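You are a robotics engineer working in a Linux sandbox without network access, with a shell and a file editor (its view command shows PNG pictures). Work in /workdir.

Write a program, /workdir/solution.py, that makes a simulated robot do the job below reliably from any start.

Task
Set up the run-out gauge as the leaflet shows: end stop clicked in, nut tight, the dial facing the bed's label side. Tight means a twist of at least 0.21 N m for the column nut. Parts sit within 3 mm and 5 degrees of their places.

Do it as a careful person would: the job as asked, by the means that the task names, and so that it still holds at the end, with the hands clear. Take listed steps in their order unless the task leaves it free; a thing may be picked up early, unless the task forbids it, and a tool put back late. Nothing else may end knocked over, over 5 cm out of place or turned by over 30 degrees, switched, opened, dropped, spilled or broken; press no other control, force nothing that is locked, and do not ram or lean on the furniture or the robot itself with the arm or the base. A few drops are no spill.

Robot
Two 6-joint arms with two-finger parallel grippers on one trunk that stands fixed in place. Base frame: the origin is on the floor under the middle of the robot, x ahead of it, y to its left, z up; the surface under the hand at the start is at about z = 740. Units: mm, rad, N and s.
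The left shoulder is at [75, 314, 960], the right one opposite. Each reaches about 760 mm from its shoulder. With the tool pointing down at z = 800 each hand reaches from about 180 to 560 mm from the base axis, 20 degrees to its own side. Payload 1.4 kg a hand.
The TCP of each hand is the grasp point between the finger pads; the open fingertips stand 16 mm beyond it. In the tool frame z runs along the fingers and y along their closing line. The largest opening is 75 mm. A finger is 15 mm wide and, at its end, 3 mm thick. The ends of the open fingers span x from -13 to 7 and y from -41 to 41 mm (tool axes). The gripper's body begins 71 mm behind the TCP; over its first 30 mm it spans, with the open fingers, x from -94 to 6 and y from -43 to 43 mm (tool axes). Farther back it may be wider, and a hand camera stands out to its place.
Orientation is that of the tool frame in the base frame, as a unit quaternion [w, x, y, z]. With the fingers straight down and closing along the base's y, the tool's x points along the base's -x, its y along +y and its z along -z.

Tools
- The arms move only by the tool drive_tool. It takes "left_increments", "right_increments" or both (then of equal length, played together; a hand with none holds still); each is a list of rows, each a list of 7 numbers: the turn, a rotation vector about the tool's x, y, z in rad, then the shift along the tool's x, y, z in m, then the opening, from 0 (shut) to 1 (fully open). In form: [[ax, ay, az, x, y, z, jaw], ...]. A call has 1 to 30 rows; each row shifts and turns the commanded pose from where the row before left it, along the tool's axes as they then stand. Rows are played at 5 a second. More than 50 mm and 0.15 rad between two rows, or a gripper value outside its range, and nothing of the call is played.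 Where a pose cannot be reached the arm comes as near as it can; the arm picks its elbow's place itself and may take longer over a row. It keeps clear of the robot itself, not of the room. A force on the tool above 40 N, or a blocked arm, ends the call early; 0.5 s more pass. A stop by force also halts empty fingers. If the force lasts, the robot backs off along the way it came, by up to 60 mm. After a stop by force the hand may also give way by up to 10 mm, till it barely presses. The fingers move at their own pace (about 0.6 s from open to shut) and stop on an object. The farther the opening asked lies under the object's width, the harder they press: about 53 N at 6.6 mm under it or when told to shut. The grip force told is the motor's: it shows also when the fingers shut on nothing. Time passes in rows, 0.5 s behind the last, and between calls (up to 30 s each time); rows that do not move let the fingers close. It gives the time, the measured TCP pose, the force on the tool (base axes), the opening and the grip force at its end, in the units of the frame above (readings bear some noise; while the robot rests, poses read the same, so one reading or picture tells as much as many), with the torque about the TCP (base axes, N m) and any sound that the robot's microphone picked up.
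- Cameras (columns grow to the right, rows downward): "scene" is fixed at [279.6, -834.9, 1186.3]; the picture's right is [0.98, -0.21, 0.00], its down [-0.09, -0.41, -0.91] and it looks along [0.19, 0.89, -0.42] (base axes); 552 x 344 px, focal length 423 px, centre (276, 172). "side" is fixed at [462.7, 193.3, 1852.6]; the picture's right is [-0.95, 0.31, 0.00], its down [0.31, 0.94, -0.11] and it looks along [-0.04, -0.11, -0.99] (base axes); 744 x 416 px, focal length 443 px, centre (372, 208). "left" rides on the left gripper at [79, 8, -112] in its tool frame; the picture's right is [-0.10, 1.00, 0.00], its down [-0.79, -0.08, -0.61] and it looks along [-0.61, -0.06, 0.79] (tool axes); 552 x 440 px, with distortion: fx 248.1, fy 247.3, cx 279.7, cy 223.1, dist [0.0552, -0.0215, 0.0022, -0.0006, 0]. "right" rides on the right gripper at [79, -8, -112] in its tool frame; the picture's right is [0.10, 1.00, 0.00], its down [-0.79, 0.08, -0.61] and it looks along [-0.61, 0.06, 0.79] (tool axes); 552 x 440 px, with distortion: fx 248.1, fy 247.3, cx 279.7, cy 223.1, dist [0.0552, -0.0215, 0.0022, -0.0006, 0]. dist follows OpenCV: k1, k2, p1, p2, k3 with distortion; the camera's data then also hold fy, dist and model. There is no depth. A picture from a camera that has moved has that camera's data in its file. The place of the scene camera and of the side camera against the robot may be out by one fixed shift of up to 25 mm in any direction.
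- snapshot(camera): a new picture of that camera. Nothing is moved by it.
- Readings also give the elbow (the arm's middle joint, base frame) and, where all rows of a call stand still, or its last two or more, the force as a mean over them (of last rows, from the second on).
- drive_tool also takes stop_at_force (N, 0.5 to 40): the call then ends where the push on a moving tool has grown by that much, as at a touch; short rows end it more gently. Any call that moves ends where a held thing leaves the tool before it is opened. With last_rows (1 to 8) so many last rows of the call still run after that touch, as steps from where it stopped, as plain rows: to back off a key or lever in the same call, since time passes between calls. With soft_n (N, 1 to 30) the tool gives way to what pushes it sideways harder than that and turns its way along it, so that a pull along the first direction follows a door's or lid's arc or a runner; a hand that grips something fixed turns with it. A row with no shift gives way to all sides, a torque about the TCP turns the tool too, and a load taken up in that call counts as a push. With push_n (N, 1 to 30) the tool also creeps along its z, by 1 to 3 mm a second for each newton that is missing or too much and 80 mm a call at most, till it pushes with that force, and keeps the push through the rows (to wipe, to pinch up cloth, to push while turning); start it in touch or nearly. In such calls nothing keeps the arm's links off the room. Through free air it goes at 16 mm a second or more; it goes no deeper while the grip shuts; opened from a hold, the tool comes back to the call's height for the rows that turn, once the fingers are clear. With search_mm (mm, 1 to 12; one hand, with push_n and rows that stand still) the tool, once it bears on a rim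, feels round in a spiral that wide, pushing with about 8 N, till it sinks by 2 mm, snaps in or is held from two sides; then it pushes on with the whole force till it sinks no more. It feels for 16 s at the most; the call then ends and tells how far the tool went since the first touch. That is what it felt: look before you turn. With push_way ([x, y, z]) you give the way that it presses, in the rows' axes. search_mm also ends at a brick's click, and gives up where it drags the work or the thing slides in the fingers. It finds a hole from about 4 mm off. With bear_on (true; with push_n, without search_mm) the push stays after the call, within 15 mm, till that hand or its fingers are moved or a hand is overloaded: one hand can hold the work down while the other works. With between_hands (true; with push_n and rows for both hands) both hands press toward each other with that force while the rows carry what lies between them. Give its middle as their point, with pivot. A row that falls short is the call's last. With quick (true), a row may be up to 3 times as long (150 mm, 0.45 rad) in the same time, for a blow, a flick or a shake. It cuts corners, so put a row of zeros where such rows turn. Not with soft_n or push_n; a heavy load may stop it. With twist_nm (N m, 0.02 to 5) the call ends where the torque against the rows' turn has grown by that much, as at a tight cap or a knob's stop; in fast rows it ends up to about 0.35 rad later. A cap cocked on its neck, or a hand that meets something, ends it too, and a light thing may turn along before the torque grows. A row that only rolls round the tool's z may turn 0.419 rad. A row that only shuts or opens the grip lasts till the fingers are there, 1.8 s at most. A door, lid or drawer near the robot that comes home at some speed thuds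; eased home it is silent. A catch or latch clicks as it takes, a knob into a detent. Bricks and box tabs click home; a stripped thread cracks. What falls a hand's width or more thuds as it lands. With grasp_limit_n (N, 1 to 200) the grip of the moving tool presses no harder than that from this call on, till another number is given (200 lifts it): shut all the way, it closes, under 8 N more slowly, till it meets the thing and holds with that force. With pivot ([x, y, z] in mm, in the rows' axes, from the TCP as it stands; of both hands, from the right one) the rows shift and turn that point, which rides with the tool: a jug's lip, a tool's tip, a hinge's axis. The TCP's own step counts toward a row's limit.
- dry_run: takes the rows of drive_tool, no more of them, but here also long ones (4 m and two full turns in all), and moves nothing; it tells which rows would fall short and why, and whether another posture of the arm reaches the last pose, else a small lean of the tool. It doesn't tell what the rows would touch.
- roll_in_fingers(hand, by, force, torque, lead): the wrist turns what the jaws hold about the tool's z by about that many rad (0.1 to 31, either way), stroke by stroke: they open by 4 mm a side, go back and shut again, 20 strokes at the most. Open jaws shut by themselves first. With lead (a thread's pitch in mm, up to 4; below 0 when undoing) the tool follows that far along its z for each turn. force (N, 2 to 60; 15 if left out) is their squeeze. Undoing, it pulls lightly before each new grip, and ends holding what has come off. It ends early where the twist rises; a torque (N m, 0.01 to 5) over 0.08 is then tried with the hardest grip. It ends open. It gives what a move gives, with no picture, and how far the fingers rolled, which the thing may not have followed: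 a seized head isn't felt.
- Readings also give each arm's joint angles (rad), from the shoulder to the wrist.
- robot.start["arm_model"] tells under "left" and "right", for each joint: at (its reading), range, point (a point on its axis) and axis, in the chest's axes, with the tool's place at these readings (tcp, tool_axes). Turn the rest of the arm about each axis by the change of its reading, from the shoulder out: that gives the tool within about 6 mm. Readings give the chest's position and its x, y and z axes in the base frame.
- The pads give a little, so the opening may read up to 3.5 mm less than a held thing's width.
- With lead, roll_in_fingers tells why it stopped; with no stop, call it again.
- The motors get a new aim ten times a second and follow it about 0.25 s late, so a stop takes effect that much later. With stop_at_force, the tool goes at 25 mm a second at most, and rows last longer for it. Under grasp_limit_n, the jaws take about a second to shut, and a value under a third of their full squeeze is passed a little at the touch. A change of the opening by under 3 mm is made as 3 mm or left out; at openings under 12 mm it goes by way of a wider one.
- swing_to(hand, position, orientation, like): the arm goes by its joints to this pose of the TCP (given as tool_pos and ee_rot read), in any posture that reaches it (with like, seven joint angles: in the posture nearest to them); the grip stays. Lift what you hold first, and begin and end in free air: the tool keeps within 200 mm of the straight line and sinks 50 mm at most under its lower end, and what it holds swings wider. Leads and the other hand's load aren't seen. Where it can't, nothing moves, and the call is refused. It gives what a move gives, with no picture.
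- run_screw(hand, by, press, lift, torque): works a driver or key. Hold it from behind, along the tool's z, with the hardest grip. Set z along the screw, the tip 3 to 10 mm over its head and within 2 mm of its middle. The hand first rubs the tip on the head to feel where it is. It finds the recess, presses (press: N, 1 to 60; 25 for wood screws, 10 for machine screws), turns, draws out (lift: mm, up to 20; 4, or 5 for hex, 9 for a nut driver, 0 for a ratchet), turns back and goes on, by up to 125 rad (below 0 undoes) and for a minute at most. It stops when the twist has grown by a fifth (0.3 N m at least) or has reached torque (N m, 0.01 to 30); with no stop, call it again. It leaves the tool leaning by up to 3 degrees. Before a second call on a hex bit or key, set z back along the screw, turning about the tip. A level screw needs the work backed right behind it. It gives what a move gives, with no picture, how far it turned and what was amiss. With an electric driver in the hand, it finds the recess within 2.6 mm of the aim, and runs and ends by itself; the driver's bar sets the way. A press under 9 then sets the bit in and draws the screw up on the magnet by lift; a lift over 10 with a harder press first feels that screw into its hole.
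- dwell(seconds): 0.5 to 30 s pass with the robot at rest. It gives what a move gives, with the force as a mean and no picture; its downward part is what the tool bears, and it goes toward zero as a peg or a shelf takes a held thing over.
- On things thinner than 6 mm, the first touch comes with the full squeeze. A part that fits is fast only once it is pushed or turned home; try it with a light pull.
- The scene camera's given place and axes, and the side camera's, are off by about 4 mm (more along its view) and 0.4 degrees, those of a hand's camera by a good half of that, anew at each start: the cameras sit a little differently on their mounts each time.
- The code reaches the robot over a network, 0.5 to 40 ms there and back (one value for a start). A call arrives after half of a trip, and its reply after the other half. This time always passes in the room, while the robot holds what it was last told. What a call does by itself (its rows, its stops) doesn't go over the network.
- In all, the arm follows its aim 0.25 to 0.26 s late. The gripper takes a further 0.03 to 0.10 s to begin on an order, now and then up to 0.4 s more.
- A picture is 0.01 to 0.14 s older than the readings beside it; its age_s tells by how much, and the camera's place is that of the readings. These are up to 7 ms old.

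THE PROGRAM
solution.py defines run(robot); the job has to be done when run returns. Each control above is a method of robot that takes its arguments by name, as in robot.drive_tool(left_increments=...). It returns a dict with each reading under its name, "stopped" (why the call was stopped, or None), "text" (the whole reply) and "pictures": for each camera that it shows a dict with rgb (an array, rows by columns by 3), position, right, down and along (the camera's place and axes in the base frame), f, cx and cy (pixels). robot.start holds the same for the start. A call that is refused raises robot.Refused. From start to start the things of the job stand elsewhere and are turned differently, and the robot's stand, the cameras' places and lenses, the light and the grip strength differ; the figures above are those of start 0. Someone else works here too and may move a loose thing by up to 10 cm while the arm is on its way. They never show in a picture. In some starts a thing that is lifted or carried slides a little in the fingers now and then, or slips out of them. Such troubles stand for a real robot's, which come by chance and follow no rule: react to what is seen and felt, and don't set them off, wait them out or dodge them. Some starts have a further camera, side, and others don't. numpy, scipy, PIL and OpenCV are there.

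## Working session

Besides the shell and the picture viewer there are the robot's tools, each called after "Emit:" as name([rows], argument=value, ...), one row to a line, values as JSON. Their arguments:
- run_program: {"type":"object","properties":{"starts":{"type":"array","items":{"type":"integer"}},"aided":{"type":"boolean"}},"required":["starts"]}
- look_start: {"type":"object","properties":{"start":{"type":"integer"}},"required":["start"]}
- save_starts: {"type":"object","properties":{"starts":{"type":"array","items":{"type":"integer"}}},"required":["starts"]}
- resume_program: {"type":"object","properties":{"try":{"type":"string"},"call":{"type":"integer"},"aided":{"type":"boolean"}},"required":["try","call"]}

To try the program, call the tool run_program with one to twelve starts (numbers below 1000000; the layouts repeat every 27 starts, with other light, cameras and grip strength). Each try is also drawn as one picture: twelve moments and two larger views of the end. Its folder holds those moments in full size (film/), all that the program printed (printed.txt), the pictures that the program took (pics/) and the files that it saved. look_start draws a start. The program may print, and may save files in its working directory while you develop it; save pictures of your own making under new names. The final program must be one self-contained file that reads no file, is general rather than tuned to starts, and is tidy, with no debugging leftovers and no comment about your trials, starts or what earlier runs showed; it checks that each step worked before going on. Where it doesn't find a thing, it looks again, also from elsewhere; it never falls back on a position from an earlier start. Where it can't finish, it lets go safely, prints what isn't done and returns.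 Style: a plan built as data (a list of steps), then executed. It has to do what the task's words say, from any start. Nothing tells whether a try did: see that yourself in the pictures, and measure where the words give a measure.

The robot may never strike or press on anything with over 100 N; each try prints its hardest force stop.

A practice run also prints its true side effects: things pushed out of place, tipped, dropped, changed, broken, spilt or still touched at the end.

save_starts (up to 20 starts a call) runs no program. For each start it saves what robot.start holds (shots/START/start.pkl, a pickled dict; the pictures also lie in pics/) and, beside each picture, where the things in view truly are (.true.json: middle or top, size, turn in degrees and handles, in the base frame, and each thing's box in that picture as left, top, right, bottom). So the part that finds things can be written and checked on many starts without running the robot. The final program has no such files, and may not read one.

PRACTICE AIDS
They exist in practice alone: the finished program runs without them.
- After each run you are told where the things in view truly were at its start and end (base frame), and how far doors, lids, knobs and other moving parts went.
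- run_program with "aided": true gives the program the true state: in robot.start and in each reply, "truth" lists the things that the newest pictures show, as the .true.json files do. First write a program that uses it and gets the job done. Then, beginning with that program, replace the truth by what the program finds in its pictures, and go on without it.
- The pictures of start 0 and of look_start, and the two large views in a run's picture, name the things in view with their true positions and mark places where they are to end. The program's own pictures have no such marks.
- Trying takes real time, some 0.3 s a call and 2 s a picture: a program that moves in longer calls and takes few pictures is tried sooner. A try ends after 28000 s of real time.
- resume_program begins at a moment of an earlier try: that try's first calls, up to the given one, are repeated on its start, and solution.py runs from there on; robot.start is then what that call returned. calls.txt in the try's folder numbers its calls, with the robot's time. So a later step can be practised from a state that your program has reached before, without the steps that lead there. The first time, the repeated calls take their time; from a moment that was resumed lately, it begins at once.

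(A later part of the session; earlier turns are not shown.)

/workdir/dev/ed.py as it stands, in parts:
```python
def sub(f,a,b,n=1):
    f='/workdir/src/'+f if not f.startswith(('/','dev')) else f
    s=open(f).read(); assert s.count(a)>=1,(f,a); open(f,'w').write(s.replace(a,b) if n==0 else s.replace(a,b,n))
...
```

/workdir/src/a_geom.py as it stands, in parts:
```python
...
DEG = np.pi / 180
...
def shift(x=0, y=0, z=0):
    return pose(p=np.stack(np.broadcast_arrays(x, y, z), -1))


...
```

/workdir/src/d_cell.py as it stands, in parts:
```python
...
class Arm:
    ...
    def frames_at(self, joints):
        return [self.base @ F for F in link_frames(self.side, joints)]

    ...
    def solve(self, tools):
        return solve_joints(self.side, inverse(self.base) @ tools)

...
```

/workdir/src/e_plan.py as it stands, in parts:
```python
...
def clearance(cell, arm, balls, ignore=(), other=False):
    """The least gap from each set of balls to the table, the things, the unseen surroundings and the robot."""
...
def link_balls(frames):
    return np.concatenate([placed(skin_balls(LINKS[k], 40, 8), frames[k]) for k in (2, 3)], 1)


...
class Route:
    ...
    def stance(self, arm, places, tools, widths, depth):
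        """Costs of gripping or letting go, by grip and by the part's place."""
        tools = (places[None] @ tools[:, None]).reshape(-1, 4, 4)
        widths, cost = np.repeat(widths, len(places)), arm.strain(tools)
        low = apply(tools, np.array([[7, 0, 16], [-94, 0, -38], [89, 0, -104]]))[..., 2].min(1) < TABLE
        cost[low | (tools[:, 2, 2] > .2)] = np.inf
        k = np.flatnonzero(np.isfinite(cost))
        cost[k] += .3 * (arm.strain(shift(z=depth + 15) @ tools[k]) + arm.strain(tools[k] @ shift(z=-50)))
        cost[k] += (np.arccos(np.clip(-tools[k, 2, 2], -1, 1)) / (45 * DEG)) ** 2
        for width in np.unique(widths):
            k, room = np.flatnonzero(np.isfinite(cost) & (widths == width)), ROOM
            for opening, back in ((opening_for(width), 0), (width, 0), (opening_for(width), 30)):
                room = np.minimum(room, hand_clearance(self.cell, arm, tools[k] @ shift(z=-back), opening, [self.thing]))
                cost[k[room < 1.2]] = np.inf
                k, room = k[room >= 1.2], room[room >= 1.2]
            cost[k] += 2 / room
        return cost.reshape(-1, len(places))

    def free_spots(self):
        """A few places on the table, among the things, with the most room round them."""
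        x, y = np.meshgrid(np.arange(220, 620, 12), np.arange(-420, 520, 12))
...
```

```bash
cd /workdir && sed -n 1,290p src/g_job.py
```

```text
# -------------------------------------------------------------------------------------------- the job

@dataclass(eq=False)
class Step:
    """One step of the job: an action of Job, and the part, what it goes on, and where."""
    action: str
    name: str
    kind: Kind = None
    base: str = None
    goal: np.ndarray = None
    depth: float = 10   # how far over its seat the part is free
    slide: float = 0    # how far from its goal, along the bed, the part is lowered

    def __str__(self):
        return f"{self.action.replace('_', ' ')} the {self.name}"


PLAN = [
    Step('survey', 'table'),
    Step('fit', 'first stand', STAND, 'bed', shift(-75, BAR_Y, BED_TOP)),
    Step('fit', 'second stand', STAND, 'bed', shift(75, BAR_Y, BED_TOP)),
    Step('fit', 'first roller', ROLLER, 'first stand', shift(0, 16.5, 35) @ ALONG_X, 22),
    Step('fit', 'second roller', ROLLER, 'first stand', shift(0, -16.5, 35) @ ALONG_X, 22),
    Step('fit', 'third roller', ROLLER, 'second stand', shift(0, 16.5, 35) @ ALONG_X, 22),
    Step('fit', 'fourth roller', ROLLER, 'second stand', shift(0, -16.5, 35) @ ALONG_X, 22),
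    Step('fit', 'end stop', STOP, 'bed', shift(STOP_X, BAR_Y, BED_TOP + 1), 12),
    Step('click_in', 'end stop', STOP, 'bed', shift(STOP_X, BAR_Y, BED_TOP)),
    Step('fit', 'column', COLUMN, 'bed', shift(0, 36, SOCKET_TOP), 27),
    Step('fit', 'test bar', BAR, 'bed', shift(-.5, BAR_Y, 65.2) @ ALONG_X, 16, slide=9),
    Step('fit', 'dial arm', DIAL_ARM, 'column', shift(0, -29, 48.5), 31),
    Step('fit', 'nut', NUT, 'column', shift(z=69.9)),
    Step('tighten', 'nut', NUT, 'column', shift(z=62.5)),
    Step('fit', 'dial', DIAL, 'dial arm', shift(0, -29, 14), 38),
]
SURVEY = ((300, 380, 0, 0), (470, 340, 0, 10), (470, 120, -15, 10), (310, 130, -20, 0))   # x, y, heading, tilt
LOOSE = (BED, RACK, HOLDER, REST, STAND, STAND, DIAL, DIAL_ARM, NUT)
STORED = ((HOLDER, COLUMN, shift(z=42)), (HOLDER, STOP, shift(-62, 0, 42)), (REST, BAR, shift(z=24.5) @ ALONG_X),
          *((RACK, ROLLER, shift(0, y, 35) @ ALONG_X) for y in (-69, -23, 23, 69)))
PITCH, TWIST = 1.25, .21   # of the nut's thread, and what counts as tight (N m)
TRIES = 6
PRESS = 7   # how far a part is sent past what it bears on, which makes about 3 N


class Job:
    def __init__(self, robot):
        self.cell = cell = Cell(robot)
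        stores = {kind: cell.add(kind) for kind in LOOSE}
        for store, kind, where in STORED:
            cell.add(kind, stores[store], where, spread(.5, .5, 2 if kind is BAR else .5, 1, 1, 2))
        self.built = {'bed': stores[BED]}

    # ------------------------------------------------------------------------------------- looking

    def survey(self, step):
        """Finds all things and learns the arms' errors on the way."""
        cell = self.cell
        for arm in cell.arms:
            cell.check_mount(arm, View(cell.robot.start['pictures'][arm.name]))
            arm.set_opening(24)
        for arm in cell.arms:
            park(cell, cell.other(arm))
            for x, y, heading, tilt in SURVEY:
                attitude = turn(Z, -arm.side * heading * DEG) @ turn(Y, -tilt * DEG) @ DOWN
                travel(cell, arm, shift(x, -arm.side * y, 965) @ attitude)
                cell.scan(arm)
        self.find_lost()
        cell.belief.cov *= 4

    def find_lost(self):
        cell = self.cell
        for thing in 2 * cell.things:
            if thing.lost:
                cell.floor = HIGH if any(t.parent and not t.known for t in cell.things) else HIGH / 2
                self.search(thing)
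        cell.fence_in()

    def search(self, thing):
        """Looks for a lost thing where it was last seen or glimpsed, and then all over the table."""
        cell, tried, ruled_out = self.cell, [], []
        spots = [np.array([x, y, TABLE]) for y in (-130, 130, -360, 380) for x in (320, 560)]
        shaken = [t for t in cell.things if thing.fell and t.known and t.parent is None and t.kind is not BED
                  and np.linalg.norm(t.middle[:2] - thing.middle[:2]) < 130 + t.shape.radius]
        for other in shaken:
            other.loosen(other.cov_in_room(4, 4, 0, 0, 0, 3))
        while thing.lost:
            hints = [spot for _, spot in sorted(thing.hints, key=lambda hint: -hint[0])] if len(tried) < 7 else []
            fresh = [spot for spot in hints + spots if all(np.linalg.norm(spot - old) > 60 for old in tried)]
            if not fresh:
                raise Trouble(f'the {thing.kind.name} is not to be found')
            tried.append(fresh[0])
            arm = self.nearest_arm(fresh[0])
            park(cell, cell.other(arm))
            if look_at(cell, arm, fresh[0], 250 + thing.shape.radius / 2, from_above):
                view = cell.scan(arm, shaken)
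                if thing.lost and thing.kind.grips and (thing.fell or len(tried) > 3):
                    self.follow_up(thing, Sighting(cell, arm, view, thing), fresh[0], ruled_out)

    def follow_up(self, thing, sighting, spot, ruled_out):
        """Has a closer look at whatever in a view may be the fallen thing."""
        poses, worths = likeliest(self.cell, thing.kind, [sighting], spot, 250)
        for M, middle, worth in zip(poses, thing.kind.middle(poses), worths):
            if thing.lost and worth > max(.2, .75 * worths[0]):
                if all(np.linalg.norm(middle - old) > thing.shape.radius + 15 for old in ruled_out):
                    note('candidate', middle, worth)
                    ruled_out.append(middle)
                    self.pin_down(thing, [sighting], M[None])

    def pin_down(self, thing, sightings, poses):
        """Looks at a likely pose from more and more sides, till the views agree on one pose or on none."""
        cell, kind = self.cell, thing.kind
        while len(sightings) < 5:
            last, middle = poses[0], kind.middle(poses[0])
            arm, before = self.nearest_arm(middle), unit(middle - [s.camera[:3, 3] for s in sightings])

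            def liking(sights):
                again = (np.maximum(sights @ before.T, 0) ** 8).sum(1)
                return 3 * again + 10 * (sights[:, 2] + .85) ** 2 + 10 * self.hidden(middle, sights)

            park(cell, cell.other(arm))
            if not look_at(cell, arm, middle, 200 + thing.shape.radius / 2, liking):
                return
            sightings.append(Sighting(cell, arm, cell.scan(arm), thing))
            poses, _ = likeliest(cell, kind, sightings, middle, 30 + thing.shape.radius / 2, poses)
            support = np.array([[s.support(M, cell.rng) for s in sightings] for M in poses[0] @ spins(Z, 2)])
            side = support.sum(1).argmax()
            second = np.sort(support[side])[-2]
            steady = min(kind.distance(M, last) for M in poses[0] @ spins(Z, 2)) < 3 + thing.shape.radius / 12
            note('  pin', kind.middle(poses[0]), 100 * support[side], steady)
            if len(sightings) > 2 and second > SEEN and (steady or len(sightings) == 5):
                thing.put(arm.camera, inverse(arm.camera.pose) @ poses[0] @ spins(Z, 2)[side], spread(2, 2, 2, 3, 3, 3))
                thing.attach(None)
                thing.lost, thing.fell = False, True
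            if not thing.lost or (len(sightings) > 2 and second < GONE):
                return

    def hidden(self, target, sights, solids=()):
        """Along which lines of sight the things round a target, or further solids, hide it."""
        blockers = [(shape, pose(p=-target) @ M, 3) for shape, M in solids]
        blockers += [(t.shape, pose(p=-target) @ t.pose, 0) for t in self.cell.things
                     if t.known and t.shape.gap(apply(inverse(t.pose), target[None]))[0] > 12]
        return ~unhidden(-200 * sights, blockers)

    def nearest_arm(self, point):
        return min((arm for arm in self.cell.arms if not arm.held), key=lambda arm: np.linalg.norm(point - arm.foot[:3, 3]))

    def inspect(self, thing):
        """Has a close look at a loose thing."""
        cell, arm = self.cell, self.nearest_arm(thing.middle)
        park(cell, cell.other(arm))
        if look_at(cell, arm, thing.middle, 190 + thing.shape.radius / 2, from_above):
            cell.tell_from_twins(arm, self.sight(arm, thing), thing)

    def sight(self, arm, thing, least=SEEN):
        """Makes sure that a thing is where it is believed to be; else it, or the store it is in, counts as lost."""
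        view = self.cell.snapshot(arm)
        fits = self.cell.observe(arm, view, [thing])
        if fits[thing] and fits[thing].found < least:
            if thing.stored and not (fits.get(thing.root) and fits[thing.root].found > SEEN):
                thing.root.lose()
            elif not isinstance(thing.parent, Arm):
                thing.lose(fell=thing.parent is not None)
            raise Trouble(f'the {thing.kind.name} is not where it was')
        return view

    def look(self, eyes, *things):
        return [self.cell.observe(eye, last=things) for eye in eyes]

    def watch(self, arm, target, solids):
        """Sends the other hand to look at a target from the side; returns the arms whose cameras show it."""
        cell, other = self.cell, self.cell.other(arm)
        own = unit(target - arm.camera.pose[:3, 3])

        def liking(sights):
            hidden = self.hidden(target, sights, arm.solids() + solids)
            return 2.5 * (sights @ own) ** 2 + 4 * (sights[:, 2] + .55) ** 2 + 10 * hidden

        return [arm, other] if look_at(cell, other, target, 175, liking, solids) else [arm]

    # ------------------------------------------------------------------------------------ handling

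    def take(self, thing, move):
        """Steers the open hand on to a thing by sight and grips it."""
        cell, arm, planned = self.cell, move.arm, thing.pose
        open_to(cell, arm, opening_for(move.width))
        approach(cell, arm, thing.pose @ move.tool)
        if thing.root.parent is None:
            thing.root.loosen(thing.root.cov_in_room(.7, .7, 0, 0, 0, .5))
        cell.check_mount(arm, self.sight(arm, thing))
        if thing.kind.distance(planned, thing.pose) > 12:
            raise Trouble(f'the {thing.kind.name} has moved')
        for back, within in ((30, 2.5), (14, 2.5), (0, 1.5)):
            settle(arm, thing.pose @ move.tool @ shift(z=-back), within)
            self.sight(arm, thing, GONE)
        settle(arm, thing.pose @ move.tool, 1.5)
        self.shut(arm, thing, move.width)
        self.hold(arm, thing, move.tool, move.width)

    def shut(self, arm, thing, width):
        arm.set_opening(0)
        if not width - 5 < (opening := arm.opening) < width + 2.5:
            self.back_off(arm, width)
            raise Trouble(f'the fingers shut to {opening:.0f} mm on the {thing.kind.name}')

    def hold(self, arm, thing, tool, width):
        """Notes that the fingers have shut on a thing, which centres it between them."""
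        if thing.stored:
            thing.root.loosen(thing.root.cov_in_room(2, 2, 0, 0, 0, 1))
        thing.attach(arm)
        arm.held, arm.width, thing.fitted, thing.stored = thing, width, False, False
        thing.loosen(arm.cov_of_held(.5, 1.5, .5, 3, 1.5, 3))
        self.cell.belief.learn(thing, arm, inverse(tool), np.linalg.inv(arm.cov_of_held(30, .4, 30, 1.5, 60, 1.5)))

    def check_hold(self, arm):
        """Sees how the thing now sits in the fingers."""
        arm.held.loosen(arm.cov_of_held(1, .1, 1, .3, 3, .3))
        self.look([arm], arm.held)

    def back_off(self, arm, width, by=35):
        arm.held = None
        arm.set_opening(opening_for(width))
        line(arm, arm.pose @ shift(z=-by), 8)

    def let_go(self, arm, base):
        """Leaves the held thing on a base (None for the table)."""
        thing = arm.held
        arm.press()
        thing.attach(base)
        thing.loosen(thing.cov_in_room(.7, .7, 1, 1.5, 1.5, 1.5))
        self.back_off(arm, arm.width)

    def pick(self, thing, move, lift):
        """Grips a thing and lifts it straight up."""
        park(self.cell, self.cell.other(move.arm))
        self.take(thing, move)
        line(move.arm, shift(z=lift) @ move.arm.pose, 6, free=False)
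        self.check_hold(move.arm)

    def nudge(self, move):
        """Pushes a thing over the table with the shut fingers."""
        cell, arm, thing = self.cell, move.arm, move.thing
        park(cell, cell.other(arm))
        open_to(cell, arm, 0)
        travel(cell, arm, shift(z=30) @ thing.pose @ move.tool[0])
        self.sight(arm, thing)
        path, thing.nudged = thing.pose @ move.tool, True
        settle(arm, path[0], 2)
        arm.follow(arm.solve(path), free=False)
        way, lead = unit((path[-1] - path[-2])[:3] @ [*TIP, 1]), 0
        while lead < 30 and (lag := (path[-1] - arm.pose)[:3] @ [*TIP, 1] @ way) > 4:
            note('lag', lag)
            lead += min(lag, 12)
            arm.follow(arm.solve(pose(p=[lead * way]) @ path[-1]), free=False)
        arm.press()
        note('nudged', (path[-1] - arm.pose)[:3] @ [*TIP, 1])
        line(arm, pose(p=30 * Z - 5 * way) @ arm.pose, 6)
        thing.move(inverse(thing.pose) @ move.place)
        thing.loosen(thing.cov_in_room(7, 7, 0, 0, 0, 12))
        self.inspect(thing)

    def set_down(self, move):
        cell, arm, thing = self.cell, move.arm, move.arm.held
        park(cell, cell.other(arm))
        travel(cell, arm, shift(z=24) @ move.place @ inverse(thing.local))
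        self.check_hold(arm)
        for height, step in ((7, 6), (-PRESS, 3)):
            line(arm, shift(z=height) @ move.place @ inverse(thing.local), step, free=False)
            if thing.pose[2, 3] - move.place[2, 3] > height + 10:
                break
        self.let_go(arm, None)
        thing.lay(thing.pose, move.place)
        thing.loosen(thing.cov_in_room(2.5, 2.5, 0, 0, 0, 3))
        thing.fell = True
        self.sight(arm, thing)

    def hand_over(self, giver, move):
        cell, thing = self.cell, giver.held
        park(cell, move.arm)
        travel(cell, giver, move.place @ inverse(thing.local))
        self.check_hold(giver)
        self.take(thing, move)
        giver.press()
        move.arm.press(-move.arm.load)
        self.back_off(giver, giver.width, 70)
        self.check_hold(move.arm)

    def fetch(self, step):
        """Gets the step's part into a hand, in a grip that can fit it; returns that move."""
        cell = self.cell
```

```bash
cd /workdir && sed -n 291,540p src/g_job.py
```

```text
        thing = min((t for t in cell.things if t.kind is step.kind and not t.fitted),
                    key=lambda t: (t.parent is None or t.stored, t.stored, t.middle[0]))
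        if thing.parent is None and step.kind.telltale:
            self.inspect(thing)
        for _ in range(6):
            route = Route(cell, thing, self.built[step.base].pose @ step.goal, step.depth)
            if not isinstance(thing.parent, Arm):
                move = route.pick()
                if not np.isfinite(move.cost):
                    raise Trouble(f'no hand can grip the {thing.kind.name}')
                if move.what == 'nudge':
                    self.nudge(move)
                    continue
                self.pick(thing, move, step.depth + 15 if thing.parent else 25)
            move = route.carry(thing.parent, thing.parent.width)
            note('carry', move.what, move.cost)
            if move.what == 'fit':
                return move
            if move.what == 'set down':
                self.set_down(move)
            else:
                self.hand_over(thing.parent, move)
        raise Trouble(f'the {thing.kind.name} cannot be brought to its place')

    # ------------------------------------------------------------------------------------- fitting

    def seat(self, step, move):
        """Where the part is lowered to."""
        return self.built[step.base].pose @ shift(step.slide) @ step.goal @ move.place

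    def hover(self, step, move):
        """Brings the held part over its seat; returns the arms whose cameras show it."""
        cell, arm, thing, base = self.cell, move.arm, move.arm.held, self.built[step.base]

        def tool(height):
            return shift(z=height) @ self.seat(step, move) @ inverse(thing.local)

        park(cell, cell.other(arm))
        travel(cell, arm, tool(step.depth + 14))
        self.check_hold(arm)
        room = hand_solids(tool(0), FULL_OPENING) + hand_solids(tool(0) @ shift(z=-40), FULL_OPENING)
        eyes = self.watch(arm, self.seat(step, move)[:3, 3] + 8 * Z, room)
        self.look(eyes, base, thing)
        line(arm, tool(step.depth + 4), 5)
        looks = self.look(eyes, base, thing)
        found = [result.found for fits in looks for t, result in fits.items() if result and t.root is base.root]
        if max(found, default=1) < SEEN:
            base.root.lose()
            raise Trouble('the bed is not where it was')
        if any(fits[thing] and fits[thing].shown > .4 and fits[thing].found < GONE for fits in looks):
            thing.loosen(thing.slack())
            raise Trouble(f'the {thing.kind.name} does not sit in the fingers as it did')
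        return eyes

    def insert(self, step, move, eyes):
        """Lowers the held part; where it bears on a rim, it is lifted and tried anew in a widening pattern."""
        arm, thing, misses, bias = move.arm, move.arm.held, 0, np.zeros(3)
        phase = np.arange(10) * np.pi / 3
        while True:
            seat = self.seat(step, move)
            axis, height = pose(p=seat[:3, 3]), thing.pose[2, 3] - seat[2, 3]
            astray = np.linalg.norm(thing.pose[:2, 3] - seat[:2, 3]) > 9
            if height < 1.2 + .3 * min(misses, 3) and not astray:
                return
            if misses > 20 or astray:
                line(arm, shift(z=max(step.depth + 12 - height, 0)) @ arm.pose, 5, free=False)
                raise Trouble(f'the {thing.kind.name} does not go in')
            aim = .4 * np.sqrt(misses) * turn(Z, 2.4 * misses)[:3, 0]
            heights = height + (np.r_[3, 3, np.linspace(1, -PRESS, 8)] if misses else np.linspace(-2, -PRESS, 10))
            circle = shift(.7 * np.cos(phase + misses), .7 * np.sin(phase + misses), heights)
            twist = turn(Z, DEG * min(.3 * misses, 1.5) * np.sin(1.3 * phase + 2 * misses))
            path = pose(p=aim - bias) @ axis @ circle @ twist @ inverse(axis) @ seat @ inverse(thing.local)
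            arm.follow(arm.solve(path), free=False)
            miss = thing.pose[:3, 3] - seat[:3, 3]
            note('  peck', misses, 'aim', (aim - bias)[:2], 'miss', miss)
            bias = .75 * bias + .4 * (miss - aim) * [1, 1, 0]
            if miss[2] < min(height - 3, step.depth - 3):
                misses = 0
            else:
                misses += 1
                if misses % 7 == 0:
                    thing.loosen(arm.cov_of_held(.5, .3, .5, .5, 2, .5))
                    self.look(eyes, self.built[step.base], thing)

    def misfit(self, step, thing):
        """How far a thing is from the step's goal, where it has room to be, and at what angle."""
        base = self.built[step.base].pose
        goals = base @ step.goal @ thing.kind.symmetry
        goal = goals[np.einsum('nij,ij->n', goals[:, :3, :3], thing.pose[:3, :3]).argmax()]
        x, y, z = (thing.pose - goal)[:3, 3] @ base[:3, :3]
        if step.slide:
            x, z = max(x, 0), z / 2
        angles = to_vector(inverse(goal) @ thing.pose)[3:5 if thing.kind.round else 6]
        return np.linalg.norm([x, y, max(z, 0)]), np.linalg.norm(angles)

    def confirm(self, step, thing, eyes):
        """Checks by sight that a thing sits in its place, and from then on takes it to be there."""
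        base = self.built[step.base]
        fits = [fits[thing] for fits in self.look(eyes, base, thing) if fits[thing]]
        distance, angle = self.misfit(step, thing)
        note('confirm', distance, angle / DEG, [f.found for f in fits], off(thing, base, step.goal))
        if distance > 2.6 or angle > 4 * DEG or (fits and max(result.found for result in fits) < GONE):
            raise Trouble(f'the {step.name} does not sit in its place')
        thing.fitted, self.built[step.name] = True, thing
        self.cell.belief.learn(thing, base, step.goal, np.linalg.inv(spread(.3, .3, .4, .4, .4, 1)))

    def fit(self, step):
        """Fetches a part and puts it in its place; one that slides is pushed along till it meets the end stop."""
        move = self.fetch(step)
        arm, thing, base = move.arm, move.arm.held, self.built[step.base]
        eyes = self.hover(step, move)
        note('hover', off(thing, base, step.goal @ move.place))
        self.cell.sounds = ''
        self.insert(step, move, eyes)
        if step.slide:
            line(arm, base.pose @ shift(-step.slide) @ step.goal @ move.place @ inverse(thing.local), 2, free=False)
            note('slid', off(thing, base, step.goal @ move.place))
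        self.let_go(arm, base)
        thing.move(inverse(move.place))
        self.confirm(step, thing, eyes)

    def click_in(self, step):
        """Presses on a part's top with the shut fingers, harder and harder till its catch is heard."""
        cell, thing = self.cell, self.built[step.name]
        arm, tool = pressing_pose(cell, thing)
        park(cell, cell.other(arm))
        open_to(cell, arm, 0)
        travel(cell, arm, shift(z=35) @ thing.pose @ tool)
        for height in (12, 3):
            self.look([arm], thing)
            settle(arm, shift(z=height) @ thing.pose @ tool)
        line(arm, shift(z=-4) @ thing.pose @ tool, 2, free=False)
        for force in range(6, 27, 4):
            if 'snap' in cell.sounds or arm.press(force)['stopped'] or apart(arm.pose, thing.pose @ tool)[0] > 25:
                break
            note('press', force, cell.robot.last[f'{arm.name}_contact_force'], off(arm, thing, tool), cell.sounds)
        arm.press()
        line(arm, shift(z=35) @ arm.pose, 8, free=False)
        if 'snap' not in cell.sounds:
            raise Trouble(f'the {step.name} does not click in')
        self.confirm(step, thing, [arm])

    def tighten(self, step):
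        """Runs the nut down in long strokes, and turns it on in short ones till the twist stays high."""
        cell, nut, column = self.cell, self.built[step.name], self.built[step.base]
        move, low, high = Route(cell, nut, column.pose @ step.goal, step.depth).strokes()
        if not np.isfinite(move.cost):
            raise Trouble('no hand has room to turn the nut')
        arm, twists, grown = move.arm, [], [0]
        note('strokes', arm.name, low / DEG, high / DEG, 'tilt', np.arccos(-move.tool[2, 2]) / DEG)

        def tool(angle):
            return pose(nut.root.pose[:3, :3], nut.pose[:3, 3]) @ turn(Z, angle) @ move.tool

        def swing(first, last, down=0):
            angles = np.linspace(first, last, int(abs(last - first) / .12) + 3)[1:]
            return arm.follow(arm.solve(shift(z=-down) @ tool(angles)), free=not down)

        park(cell, cell.other(arm))
        open_to(cell, arm, opening_for(move.width))
        approach(cell, arm, tool(low))
        self.look([arm], nut)
        line(arm, tool(low), 8)
        while np.sum(np.array(grown[-9:]) >= TWIST) < 5:
            if len(twists) > 20 + 45 / (high - low):
                raise Trouble('the nut does not come tight')
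            first = low + 30 * DEG if grown[-1] > TWIST / 2 else high
            arm.set_opening(opening_for(move.width))
            swing(low, first)
            self.look([arm], nut)
            settle(arm, tool(first))
            self.shut(arm, nut, move.width)
            twists.append(swing(first, low, 2)[f'{arm.name}_torque'][2])
            grown = twists - np.clip(np.median(twists[:8]), 0, .12)
            arm.press()
            note('stroke', (first - low) / DEG, twists[-1], off(nut, column, step.goal)[:3], truth_of(cell, 'column nut', 'dial arm'))
            nut.move(shift(z=-np.clip(nut.local[2, 3] - step.goal[2, 3], 0, PITCH * (first - low) / (2 * np.pi))))
            nut.loosen(spread(.1, .1, .3, .1, .1, 0))
            column.loosen(spread(.1, .1, 0, .1, .1, 1))
        askew = to_vector(inverse(nut.root.pose) @ self.built['dial arm'].pose)[5]
        swing(low, low + np.clip(-askew, 0, 4 * DEG), 1)   # the twist has turned the dial arm within its play
        self.back_off(arm, move.width)
        note('askew', askew / DEG, truth_of(cell, 'column nut', 'dial arm'))
        column.loosen(spread(.2, .2, 0, .2, .2, 2))
        self.confirm(step, nut, [arm])

    # ------------------------------------------------------------------------------------ the whole

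    def do(self, step):
        """Does a step; after a mishap it is tried anew, if need be in another way."""
        cell = self.cell
        for arm in cell.arms:
            arm.failed = []
        for left in reversed(range(TRIES)):
            try:
                if step.kind:
                    self.find_lost()
                return getattr(self, step.action)(step)
            except Trouble as trouble:
                note('TROUBLE', step, trouble)
                if not left:
                    raise
                print(f'{step}: {trouble}; trying again')
                if cell.attempt and not any(thing.lost for thing in cell.things):
                    cell.attempt[0].failed.append(cell.attempt[1])
                self.recover()

    def recover(self):
        """Relaxes the arms, and lifts a hand that is in a tight place."""
        for arm in self.cell.arms:
            with suppress(Trouble):
                arm.press(-arm.load)
            with suppress(Trouble):
                if not arm.held and arm.opening > arm.jaw * FULL_OPENING + 4:
                    self.back_off(arm, arm.opening)
                if way_clearance(self.cell, arm, arm.joints[None])[0] < 6:
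                    line(arm, shift(z=30) @ arm.pose, 6, free=False)

    def withdraw(self):
        """Leaves on the table whatever the hands still hold, and takes them clear of the work."""
        self.recover()
        for arm in self.cell.arms:
            with suppress(Trouble):
                if arm.held:
                    self.set_down(Route(self.cell, arm.held, arm.held.pose, 0).put_aside(arm))
        for arm in 2 * self.cell.arms:
            with suppress(Trouble):
                park(self.cell, arm)


def run(robot):
    job = Job(robot)
    for number, step in enumerate(PLAN):
        try:
            job.do(step)
        except Trouble as trouble:
            print(f'Stopped, as {trouble}. Not done: {", ".join(map(str, PLAN[number:]))}.')
            break
    else:
        print('The gauge is set up.')
    job.withdraw()
```

```bash
cd /workdir && cat dev/hooks.py dev/r1.py dev/all.sh dev/s.py && ls runs | tr '\n' ' ' && df -h . | tail -1
```

```text
# ======================= dev hooks
import pickle, os, time, traceback, builtins
np.set_printoptions(precision=2,suppress=True,linewidth=200)
exec(open('/workdir/dev/draw.py').read())
class Logged:
    def __init__(s,robot):
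        s.robot=robot; s.start=robot.start; s.Refused=robot.Refused; s.n=0; s.f=open('log.pkl','wb'); s.last=robot.start; s.truth=robot.start.get('truth'); s.dump('start',{},robot.start)
    def dump(s,name,kw,r):
        r=dict(r)
        if r.get('pictures'): r['pictures']={c:{**p,'rgb':cv2.imencode('.png',p['rgb'])[1]} for c,p in r['pictures'].items() if c in('left','right')}
        pickle.dump((name,kw,r),s.f); s.f.flush()
    def __getattr__(s,name):
        def call(**kw):
            r=getattr(s.robot,name)(**kw); s.n+=1; s.dump(name,kw,r)
            if name!='snapshot': s.last=r
            elif r.get('truth'): s.truth=r['truth']
            return r
        return call
class Pk(pickle.Pickler):
    def persistent_id(s,o):
        if isinstance(o,Logged): return 'robot'
        if isinstance(o,dict) and 'left_tool_pos' in o: return 'reply'
        if isinstance(o,Kind): return 'K'+o.name
        if isinstance(o,Step): return 'P'+o.name
        if isinstance(o,Shape):
            for k in KINDS:
                if k.shape is o: return 'S'+k.name
class Un(pickle.Unpickler):
    def persistent_load(s,i):
        if i=='robot': return s.robot
        if i=='reply': return s.robot.start
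        if i[0]=='P': return [p for p in PLAN if p.name==i[1:]][0]
        k=[k for k in KINDS if k.name==i[1:]][0]
        return k if i[0]=='K' else k.shape
    def find_class(s,m,n): return globals()[n] if n in('Job','Cell','Arm','Thing','Frame','Filter','Move') else super().find_class(m,n)
KINDS=[BED,RACK,REST,HOLDER,STAND,ROLLER,STOP,COLUMN,BAR,DIAL_ARM,NUT,DIAL]
import types, sys
_m=types.ModuleType('solmod'); sys.modules['solmod']=_m
for _c in (Job,Cell,Arm,Thing,Frame,Filter,Move): _c.__module__='solmod'; setattr(_m,_c.__name__,_c)
NOTE=open('notes.txt','w'); R=[None]; T0=time.time()
def fmt(a):
    if isinstance(a,(float,np.floating)): return '%.2f'%a
    if isinstance(a,(list,np.ndarray)) and len(a) and isinstance(a[0],(float,np.floating)): return '['+' '.join('%.1f'%x for x in a)+']'
    return str(a)
def note(*a): print('%4d'%(R[0].n if R[0] else 0),*map(fmt,a),file=NOTE,flush=True)
def save_state(job,tag):
    Pk(open('state_%s.pkl'%tag,'wb')).dump(job); note('== state',tag,'call',R[0].n+R[0].base,'real %.0fs'%(time.time()-T0))
    open('state_%s.call'%tag,'w').write(str(R[0].n+R[0].base))
def load_state(robot,path):
    u=Un(open(path,'rb')); u.robot=robot; robot.base=int(open(path.replace('.pkl','.call')).read()); return u.load()
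os.makedirs('ov',exist_ok=True)
_observe=Cell.observe
def observe(self,arm,view=None,last=(),within=380):
    view=view or self.snapshot(arm); before={t:inverse(arm.camera.pose)@t.pose for t in last}
    fits=_observe(self,arm,view,last,within)
    cv2.imwrite('ov/%04d.jpg'%R[0].n,overlay(self,arm,view,2,fits),[cv2.IMWRITE_JPEG_QUALITY,88])
    note('   see',arm.name[0],' '.join('%s %s'%(t.kind.name.split()[-1],'%.2f/%.2f d%.1f'%(fits[t].found,fits[t].shown,t.kind.distance(before[t],fits[t].pose)) if fits.get(t) else 'none') for t in last))
    return fits
Cell.observe=observe
_pick=Job.pick
def pick(self,thing,move,*a):
    note('pick',thing.kind.name,move.arm.name,'cost',move.cost,'tilt %.0f'%(np.arccos(-(thing.pose@move.tool)[2,2])/DEG),'w',move.width,'at',thing.middle); _pick(self,thing,move,*a)
    note('held, off plan',to_vector(move.tool@thing.local)/[1,1,1,DEG,DEG,DEG],'opening',move.arm.opening)
Job.pick=pick
def begin(robot):
    robot=R[0]=Logged(robot); robot.base=0; return robot
def resume(robot,run,tag):
    robot=begin(robot); job=load_state(robot,glob.glob(f'/workdir/runs/{run}*/state_{tag}.pkl')[0])
    for t in job.cell.things:
        if not hasattr(t,'stored'): t.stored=isinstance(t.parent,Thing) and not t.fitted
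        if not hasattr(t,'nudged'): t.nudged=False
    for a in job.cell.arms: a.failed=[]; a.reply=robot.start
    job.cell.attempt=None
    return job
import glob
def off(thing,base,goal): return to_vector(inverse(base.pose@goal)@thing.pose)/[1,1,1,DEG,DEG,DEG]
def words(r): return ' | '.join(l for l in r['text'].split('\n') if not l.startswith(('left','right','chest','time','stops so')))[:400]
def guarded(f):
    def run(robot):
        try: f(robot)
        except Exception: note(traceback.format_exc()); print(traceback.format_exc()[-200:])
    return run
def truth_of(cell,*names):
    T=cell.robot.truth or []
    return ' '.join('%s:%s,%s,%s'%(t['name'].split()[-1],[int(x) for x in t['centre']],int(t['yaw']),t['tilt']) for t in T if t['name'] in names)
def _log(name):
    f=getattr(Job,name)
    def g(s,*a): note('>>',name); return f(s,*a)
    setattr(Job,name,g)
for _n in ('nudge','set_down','hand_over','search'): _log(_n)
def go(job,first=0,last=99):
    try:
        for i,step in list(enumerate(PLAN))[first:last]:
            note('## step',i,step); job.do(step); save_state(job,i+1)
        print('DONE')
    except Trouble as e: note('GAVE UP',e); print('GAVE UP',step,e)
    if last==99: job.withdraw()
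    note('end real %.0fs'%(time.time()-T0))
@guarded
def run(robot):
    go(Job(begin(robot)))
#!/bin/bash
cd /workdir; export OMP_NUM_THREADS=1
python dev/sim.py $(seq 0 2 26) $@ > /tmp/a.txt 2>/tmp/a.err & python dev/sim.py $(seq 1 2 26) $@ > /tmp/b.txt 2>/tmp/b.err; wait; sort -n /tmp/a.txt /tmp/b.txt | sed 's/hand_over/ho/g; s/set_down/sd/g' | cut -c1-260; tail -qn 3 /tmp/a.err /tmp/b.err
# very compact summary of runs:  dev/s.py 028
import sys,glob,re
for d in sorted(sum((glob.glob(f'/workdir/runs/{a}*') for a in sys.argv[1:]),[])):
    out=[]; pk=0; step=''
    try: lines=open(d+'/notes.txt').read().split('\n')
    except Exception: continue
    for l in lines:
        w=l.split()
        if len(w)<2: continue
        if w[1]=='##': step=w[3]; pk=0
        elif w[1]=='peck': pk+=1
        elif w[1]=='stroke': pk+=1
        elif w[1]=='confirm': out.append('%s:%d/%.1f/%.1f'%(step,pk,float(w[2]),float(w[3]))); pk=0
        elif w[1]=='>>': out.append('['+w[2]+'@'+w[0]+']')
        elif w[1]=='wider': out.append('w@'+w[0])
        elif w[1] in('TROUBLE','GAVE','end'): out.append('<%s %s>'%(w[0],' '.join(w[1:])[:110]))
        elif 'Error' in l: out.append('<<%s>>'%l[:150])
    print(d.split('/')[-1],' '.join(out))
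003_start1 004_start0 005_start0 006_start0 007_start19 008_start19 009_start1 009_start2 009_start3 010_start1 011_start0 011_start10 011_start13 011_start19 011_start23 012_start3 013_start3 014_start3 015_start3 016_start3 017_start3 018_start3 019_start3 020_start3 021_start3 022_start3 023_start3 024_start3 025_start3 026_start3 027_start32 027_start35 028_start28 028_start36 028_start42 028_start44 028_start45 028_start50 029_start56 029_start57 029_start58 029_start59 029_start61 030_start62 030_start64 030_start65 030_start66 030_start67 031_start73 031_start75 031_start76 031_start77 031_start86 031_start87 031_start90 031_start96 /dev/vda        252G  5.2G   76G   7% /
```

```bash
cd /workdir && export OMP_NUM_THREADS=1 && time dev/all.sh 2>&1 | cut -c1-200 | tail -40
```

```text
0 ok 22s  stop15:R45>R45 colu19:R45>R45 bar9:L8>L17 arm26:L30>L30 nut28:R38>R38 dial55:R8[ho]L>L22
1 ok 18s  stop15:R30>R30 colu19:R30>R30 bar9:R8>R17 arm26:R30>R30 nut28:R30>R30 dial55:R38[ho]L>L40
2 dial: no free way for the right hand ['fit', 'fetch', 'g', 'pick', 'take', 'approach', 'travel'] 19s  stop15:R23>R22 colu19:R23>R22 bar9:R8>R17 arm26:R15>R15 nut28:R23>R22 dial55:R30[sd]R dial55:R22
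3 ok 12s  stop15:R38>R37 colu19:R38>R38 bar9:L0>L15 arm26:L15>L15 nut28:L15>L15 dial55:R0>R90
4 ok 22s  stop15:R52>R52 colu19:R52>R52 bar9:L15>L21 arm26:R45>R45 nut28:L38>L37 dial55:R38[ho]L>L30
5 ok 25s  stop15:R30>R30 colu19:L45>L45 bar9:L0>L15 arm26:R22[sd]R arm26:L15>L15 nut28:L15>L15 dial55:R8[ho]L>L42
6 ok 21s  stop15:R30>R30 colu19:R23>R23 bar9:L8>L17 arm26:R7>R7 nut28:R38>R37 dial55:R22[ho]L>L22
7 ok 12s  stop15:R38>R37 colu19:R30>R30 bar9:R8>R17 arm26:R23>R23 nut28:R30>R30 dial55:R15>R75
8 ok 19s  stop15:R45>R45 colu19:R38>R38 bar9:L8>L17 arm26:R38>R37 nut28:R38>R37 dial55:R23[ho]L>L22
9 ok 37s  stop15:R52>R52 colu19:R52>R52 bar9:L8>L31 arm26:R45>R45 nut28:R45>R45[nudge dial [-56.   8.] 0]R dial55:R30[ho]L>L42
10 ok 38s  stop15:R30>R30 colu19:R30>R30 bar9:R8>R17[nudge dial arm [-39.  22.] -74]R arm26:R23[sd]R arm26:L23>L22 nut28:R30>R30 dial55:R22>R67
11 ok 17s  stop15:R38>R37 colu19:R30>R30 bar9:L0>L15 arm26:R30>R30 nut28:R38>R37 dial55:R38[ho]L>L22
12 ok 14s  stop15:L52>L52 colu19:R60>R60 bar9:L8>L17 arm26:L45>L45 nut28:R0[sd]R nut28:L38>L37 dial55:R0>R90
13 ok 22s  stop15:L30>L30 colu19:L45>L45 bar9:L0>L15[nudge dial arm [-15. -33.] 60]R arm26:R45>R45 nut28:R45>R45 dial55:R22>R68
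14 ok 22s  stop15:R45>R45 colu19:R30>R30 bar9:R15>R21 arm26:R0[sd]R arm26:R22>R23 nut28:R30>R30 dial55:R8[sd]R dial55:R22>R67
15 ok 39s  stop15:R38>R37 colu19:R38>R37 bar9:L8>L17[nudge holder [-38.  -3.] 0]R[nudge dial arm [-21. -10.] 37]R arm26:R55>R55 nut28:L23>L22 dial55:R7[sd]R dial55:R22>R67
16 ok 11s  stop15:R45>R45 colu19:R30>R30 bar9:L0>L15 arm26:R30>R30 nut28:R30>R30 dial55:R22>R67
17 ok 41s  stop15:R23>R22 colu19:R15>R15 bar9:R8>R17[nudge dial arm [-18.  -5.] 30]L arm26:L38>L37 nut28:R15>R15 dial55:R23[ho]L>L37
18 ok 32s  stop15:R30>R30 colu19:R38>R37 bar9:L8>L17[nudge holder [-38.  -1.] 0]R arm26:R45[ho]L>L30 nut28:L23>L22 dial55:R15[sd]R dial55:R22>R67
19 ok 20s  stop15:R23>R22 colu19:R23>R22 bar9:R0>R15 arm26:R15>R15 nut28:R15>R15 dial55:R0[ho]L>L22
20 ok 14s  stop15:R38>R37 colu19:R30>R30 bar9:L8>L17 arm26:R0[sd]R arm26:R30>R30 nut28:R38>R37 dial55:R22>R67
21 ok 11s  stop15:L45>L45 colu19:R52>R52 bar9:L0>L15 arm26:L15>L15 nut28:L45>L45 dial55:R22>R67
22 ok 16s  stop15:R45>R45 colu19:R38>R38 bar9:R8>R17 arm26:R30>R30 nut28:R30>R30 dial55:R15[ho]L>L52
23 ok 19s  stop15:R23>R22 colu19:R38>R37 bar9:L15>L15 arm26:L0>L0 nut28:L0>L0 dial55:R22[ho]L>L22
24 ok 14s  stop15:R45>R45 colu19:R38>R37 bar9:L8>L17 arm26:R38>R38 nut28:R38>R38 dial55:R30>R67
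25 ok 13s  stop15:R45>R45 colu19:R38>R37 bar9:L0>L15 arm26:R0[sd]R arm26:L15>L15 nut28:L23>L22 dial55:R38>R53
26 ok 11s  stop15:R30>R30 colu19:R23>R22 bar9:L0>L15 arm26:R15>R15 nut28:R15>R15 dial55:R22>R67
real	4m46.953s
user	9m8.581s
sys	0m7.241s
```

```bash
cd /workdir && cat dev/sim.py dev/why.py
```

```text
exec(open('/workdir/dev/lib.py').read())
import traceback
VERB='-v' in sys.argv
def note(*a):
    if VERB: print(*a)
ARMS={}; _rd=Arm.read
def rd(s,r): ARMS[s.name]=s; _rd(s,r)
Arm.read=rd
class Sim:
    class Refused(Exception): pass
    def __init__(s,n):
        s.start=Fake(n).start; s.n=0; s.t=0; s.side={'left':-1,'right':1}; s.r={k:v for k,v in s.start.items() if k!='pictures'}; s.block={'left':0,'right':0}
        s.foot={h:shift(*s.start['arm_model'][h]['point'][0][:2])@pose(p=s.start['chest position']) for h in s.side}
        s.cmd={h:link_frames(s.side[h],np.delete(s.start[h+'_joint angles'],2))[-1] for h in s.side}; s.q={h:np.delete(s.start[h+'_joint angles'],2) for h in s.side}
    def drive_tool(s,**kw):
        s.n+=1; r=s.r=dict(s.r); r['stopped']=None; r['text']=''
        for h in s.side:
            for row in kw.get(h+'_increments',()):
                assert np.linalg.norm(row[3:6])<=.05 and np.linalg.norm(row[:3])<=.15,row
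                s.cmd[h]=s.cmd[h]@from_vector(np.r_[np.array(row[3:6])*1000,row[:3]]); q=solve_joints(s.side[h],s.cmd[h]); s.t+=.2
                assert apart(link_frames(s.side[h],q)[-1],s.cmd[h])[0]<1 and (q>JOINT_LOW-.05).all() and (q<JOINT_HIGH+.05).all(),q
                a=ARMS[h]; q=q-a.load*a.give(q)
                s.q[h]=q+np.clip(s.q[h]-q,-Arm.FRICTION,Arm.FRICTION)
                if row[6]*75>s.block[h]: s.block[h]=0
                r[h+'_grip_width']=max(row[6]*75,s.block[h])
            r[h+'_joint angles']=np.insert(s.q[h],2,0); r[h+'_tool_pos']=(s.foot[h]@link_frames(s.side[h],s.q[h])[-1])[:3,3]
        s.t+=.5; r['heard']='snap'
        for h in s.side: r[h+'_torque']=[0,0,.5]; r[h+'_contact_force']=[0,0,0]
        s.last=r; return r
def off(thing,base,goal): return to_vector(inverse(base.pose@goal)@thing.pose)/[1,1,1,DEG,DEG,DEG]
def words(r): return ''
good=Fit(HERE,0,0,.9,.9,0,0,0)
Cell.snapshot=lambda s,arm:None
Cell.check_mount=Cell.tell_from_twins=lambda *a:None
Cell.observe=lambda s,arm,view=None,last=(),within=0:{t:good for t in s.things}
Cell.scan=lambda s,arm:None

_t=Job.shut
def t(s,arm,thing,width): s.cell.robot.block[arm.name]=width; _t(s,arm,thing,width)
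Job.shut=t
_c=Job.confirm
def c(s,step,thing,eyes): thing.local=step.goal; _c(s,step,thing,eyes)
Job.confirm=c; TRIES=6 if '-t' in sys.argv else 1
_h=Job.hold; PR=np.random.default_rng(int(time.time()))
def h(s,arm,thing,tool,width):
    _h(s,arm,thing,tool,width)
    if '-p' in sys.argv: thing.local=pose(p=PAD)@from_vector(PR.normal(0,[1,.2,1,1*DEG,1.5*DEG,1*DEG]))@pose(p=-PAD)@thing.local
Job.hold=h
def truth_of(*a): return ''
ACTS=[]
def _log(name):
    f=getattr(Job,name)
    def g(s,*a):
        m=[x for x in a if isinstance(x,Move)][0]; th=m.arm.held or s.cell.other(m.arm).held or m.thing or a[0]
        T=th.pose@m.tool if name=='pick' else s.seat(*a)@inverse(th.local) if name=='hover' else None
        ACTS.append({'pick':' '+th.kind.name.split()[-1][:4]+'%d:'%m.width,'hover':'>'}.get(name,'['+name+(' %s %s %.0f'%(th.kind.name,(th.kind.middle(m.place)-th.middle)[:2].round(),to_vector(inverse(th.pose)@m.place)[3:]@th.pose[2,:3]/DEG) if m.thing else '')+']')+m.arm.name[0].upper()+('%.0f'%(np.arccos(-T[2,2])/DEG) if T is not None else '')); return f(s,*a)
    setattr(Job,name,g)
for _n in ('pick','hover','nudge','set_down','hand_over'): _log(_n)
def layout(n):
    T={}
    for m in (n%27,n%27+27):
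        if m<40:
            for t in truth(m):
                if t['name'] in NAMES and not any(u['name']==t['name'] and np.linalg.norm(np.subtract(u['centre'],t['centre']))<30 for u in T.values()): T[len(T)]=t
        break
    return list(T.values())
def place(job,n):
    T=truth(n)
    for th in job.cell.things:
        if th.parent: continue
        c=[t for t in T if NAMES.get(t['name']) is th.kind]
        if not c:
            kids={RACK:'steel roller',HOLDER:'square column',REST:'test bar'}.get(th.kind); c=[t for t in T if t['name']==kids]
            if not c or (th.kind is RACK and len(c)<4): raise KeyError(th.kind.name)
            c=[{**c[0],'centre':np.mean([t['centre'] for t in c],0)}]
        else: T.remove(c[0])
        M=shift(*c[0]['centre'][:2])@turn(Z,c[0]['yaw']*DEG)
        th.put(None,M@shift(y=-12)@DIAL.stands[1]@(turn(Z,np.pi) if n%27 in(19,22) else HERE) if th.kind is DIAL else M@th.kind.stands[0],0); th.lost=False
if __name__=='__main__':
  for n in [int(a) for a in sys.argv[1:] if a[0]!='-']:
    t0=time.time(); job=Job(Sim(n)); bad=[]
    try: place(job,n)
    except KeyError as e: print(n,'no truth for',e); continue
    try:
        ACTS.clear()
        for step in PLAN: bad=step.name; job.do(step)
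        bad='ok'
    except Trouble as e: bad=f'{bad}: {e} '+str([f'{f.name}' for f in traceback.extract_tb(e.__traceback__)][2:])
    print(n,bad,'%.0fs'%(time.time()-t0),''.join(ACTS)[0 if VERB else ''.join(ACTS).find(' stop'):],flush=True)
import sys; A=sys.argv[1:]; sys.argv=sys.argv[:1]; __name__='x'
exec(open('/workdir/dev/sim.py').read())
def parts(cell,arm,balls,ignore):
    out={t.kind.name:gaps(balls,[(t.shape,t.pose)])[0] for t in cell.things if t not in ignore}
    h=balls[...,2]-TABLE; o=(balls[...,:2]@cell.fence[:,:2].T+cell.fence[:,2]).max(-1)
    out['table']=(h-balls[...,3]).min(); out['fence']=(np.maximum(75+h/4-o,h-310)-balls[...,3]).min(); out['other']=gaps(balls,cell.other(arm).solids())[0]
    out['trunk']=gaps(balls,[(TRUNK,HERE)]+[(POST,a.foot) for a in cell.arms])[0]
    return ' '.join('%s %.0f'%kv for kv in sorted(out.items(),key=lambda kv:kv[1])[:2])
_fw=find_way; LAST=[]
def find_way(cell,arm,tool):
    w=_fw(cell,arm,tool)
    if w is None: LAST[:]=[arm,tool]
    return w
def wayballs(arm,joints):
    frames=[arm.base@F for F in link_frames(arm.side,joints)]
    b={'hand':placed(hand_balls(round(arm.opening)),frames[-1]),**{k:placed(skin_balls(LINKS[k],40,8),frames[k]) for k in (2,3)}}
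    if arm.held: b['held']=placed(skin_balls(arm.held.shape,8,0),frames[-1]@arm.held.local)
    return b
TRIES=1
for n in map(int,A):
    job=Job(Sim(n)); place(job,n); cell=job.cell
    try:
        for step in PLAN: job.do(step)
        print(n,'ok')
    except Trouble as e:
        print('---',n,step.name,e)
        if 'free way' in str(e):
            arm,tool=LAST; print('tilt',np.arccos(-tool[2,2])/DEG,'strain',arm.strain(tool),arm.solve(tool),'from',arm.joints)
            for q in (arm.joints,arm.solve(tool)): print({k:parts(cell,arm,b,[arm.held]) for k,b in wayballs(arm,q[None]).items()})
            continue
        th=[t for t in cell.things if t.kind is step.kind and not t.fitted][0]; k=th.kind
        route=Route(cell,th,job.built[step.base].pose@step.goal,step.depth)
        for arm in cell.arms:
            T=combine(th.pose,k.symmetry,k.tools); W=np.tile(k.widths,len(k.symmetry)); ok=np.isfinite(arm.strain(T))&(T[:,2,2]<-.5)
            st=route.stance(arm,th.pose@k.symmetry,k.tools,k.widths,5)
            print(arm.name,'reachable',ok.sum(),'stance',np.isfinite(st).sum(),'fit',np.isfinite(route.to_go[arm]).sum(),route.to_go[arm].min())
            R=[(clearance(cell,arm,placed(hand_balls(opening_for(w)),t[None]),[th])[0],t,w) for t,w in zip(T[ok],W[ok])]
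            for c,t,w in sorted(R,key=lambda r:-r[0])[:4]: print('   tilt %.0f w %.0f'%(np.arccos(-t[2,2])/DEG,w),parts(cell,arm,placed(hand_balls(opening_for(w)),t[None]),[th]),'up',arm.strain(shift(z=20)@t),'back',arm.strain(t@shift(z=-50)))
        route.add_stations(); print('stations',len(route.stations),np.isfinite(route.from_station).sum() if len(route.stations) else 0)
```

```bash
cd /workdir && export OMP_NUM_THREADS=1 && sed -i 's/^def find_way(cell,arm,tool):/def find_way(cell,arm,tool,*a):/; s/w=_fw(cell,arm,tool)/w=_fw(cell,arm,tool,*a)/' dev/why.py && python dev/why.py 2
```

```text
--- 2 dial no free way for the right hand
tilt 22.499999999999986 strain 0.3108689240677877 [-0.65  0.72  1.78  0.76  1.2   1.25] from [-0.43  0.35  2.32  0.02  1.28 -0.54]
{'hand': 'dial 11 table 24', 2: 'bed 25 roller rack 25', 3: 'bed 25 roller rack 25'}
{'hand': 'fence 14 dial 14', 2: 'fence 19 bed 25', 3: 'fence -7 bed 25'}
```

```bash
cd /workdir && export OMP_NUM_THREADS=1 && cat dev/ed.py && cd dev && python - <<'E'
from ed import *
sub(P,"""        cost[k] += (np.arccos(np.clip(-tools[k, 2, 2], -1, 1)) / (45 * DEG)) ** 2
        for width""","""        cost[k] += (np.arccos(np.clip(-tools[k, 2, 2], -1, 1)) / (45 * DEG)) ** 2
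        for width""")
sub(P,"""            cost[k] += 2 / room
        return cost.reshape""","""            cost[k] += 2 / room
            for back in (0, 30):
                links = link_balls(arm.frames_at(arm.solve(tools[k] @ shift(z=-back))))
                cost[k[clearance(self.cell, arm, links, [self.thing]) < 6]] = np.inf
        return cost.reshape""")
E
cd .. && time dev/all.sh 2>&1 | cut -c1-200 | grep -E '^(2|9|10|12|13|15|17|18) |^[0-9]+ [^o]|Error'
```

```text
def sub(f,a,b,n=1):
    f='/workdir/src/'+f if not f.startswith(('/','dev')) else f
    s=open(f).read(); assert s.count(a)>=1,(f,a); open(f,'w').write(s.replace(a,b) if n==0 else s.replace(a,b,n))
def cut(f,a,b,new):
    f='/workdir/src/'+f; s=open(f).read(); i=s.index(a); j=s.index(b,i) if b else len(s); open(f,'w').write(s[:i]+new+s[j:])
A,B,C,D,P,S,F,G=[n+'.py' for n in('a_geom','b_shape','c_vision','d_cell','e_plan','e_search','f_move','g_job')]
2 ok 18s  stop15:R23>R22 colu19:R23>R22 bar9:R8>R17 arm26:R15>R15 nut28:R23>R22 dial55:R30[sd]R dial55:R22>R67
9 ok 34s  stop15:R52>R52 colu19:R52>R52 bar9:L8>L31 arm26:R45>R45 nut28:R45>R45[nudge dial [-56.   8.] 0]R dial55:R30[ho]L>L42
10 ok 36s  stop15:R30>R30 colu19:R30>R30 bar9:R8>R17[nudge dial arm [-39.  22.] -74]R arm26:R23[sd]R arm26:L23>L22 nut28:R30>R30 dial55:R22>R67
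12 ok 12s  stop15:L52>L52 colu19:R60>R60 bar9:L8>L17 arm26:L45>L45 nut28:R0[sd]R nut28:L38>L37 dial55:R0>R90
13 ok 19s  stop15:L30>L30 colu19:L45>L45 bar9:L0>L15[nudge dial arm [-15. -33.] 60]R arm26:R45>R45 nut28:R45>R45 dial55:R22>R68
15 ok 35s  stop15:R38>R37 colu19:R38>R37 bar9:L8>L17[nudge holder [-38.  -3.] 0]R[nudge dial arm [-21. -10.] 37]R arm26:R55>R55 nut28:L23>L22 dial55:R7[sd]R dial55:R22>R67
17 ok 38s  stop15:R23>R22 colu19:R15>R15 bar9:R8>R17[nudge dial arm [-18.  -5.] 30]L arm26:L38>L37 nut28:R15>R15 dial55:R23[ho]L>L37
18 ok 32s  stop15:R30>R30 colu19:R38>R37 bar9:L8>L17[nudge holder [-38.  -1.] 0]R arm26:R45[ho]L>L30 nut28:L23>L22 dial55:R15[sd]R dial55:R22>R67
real	4m35.291s
user	8m38.674s
sys	0m10.069s
```

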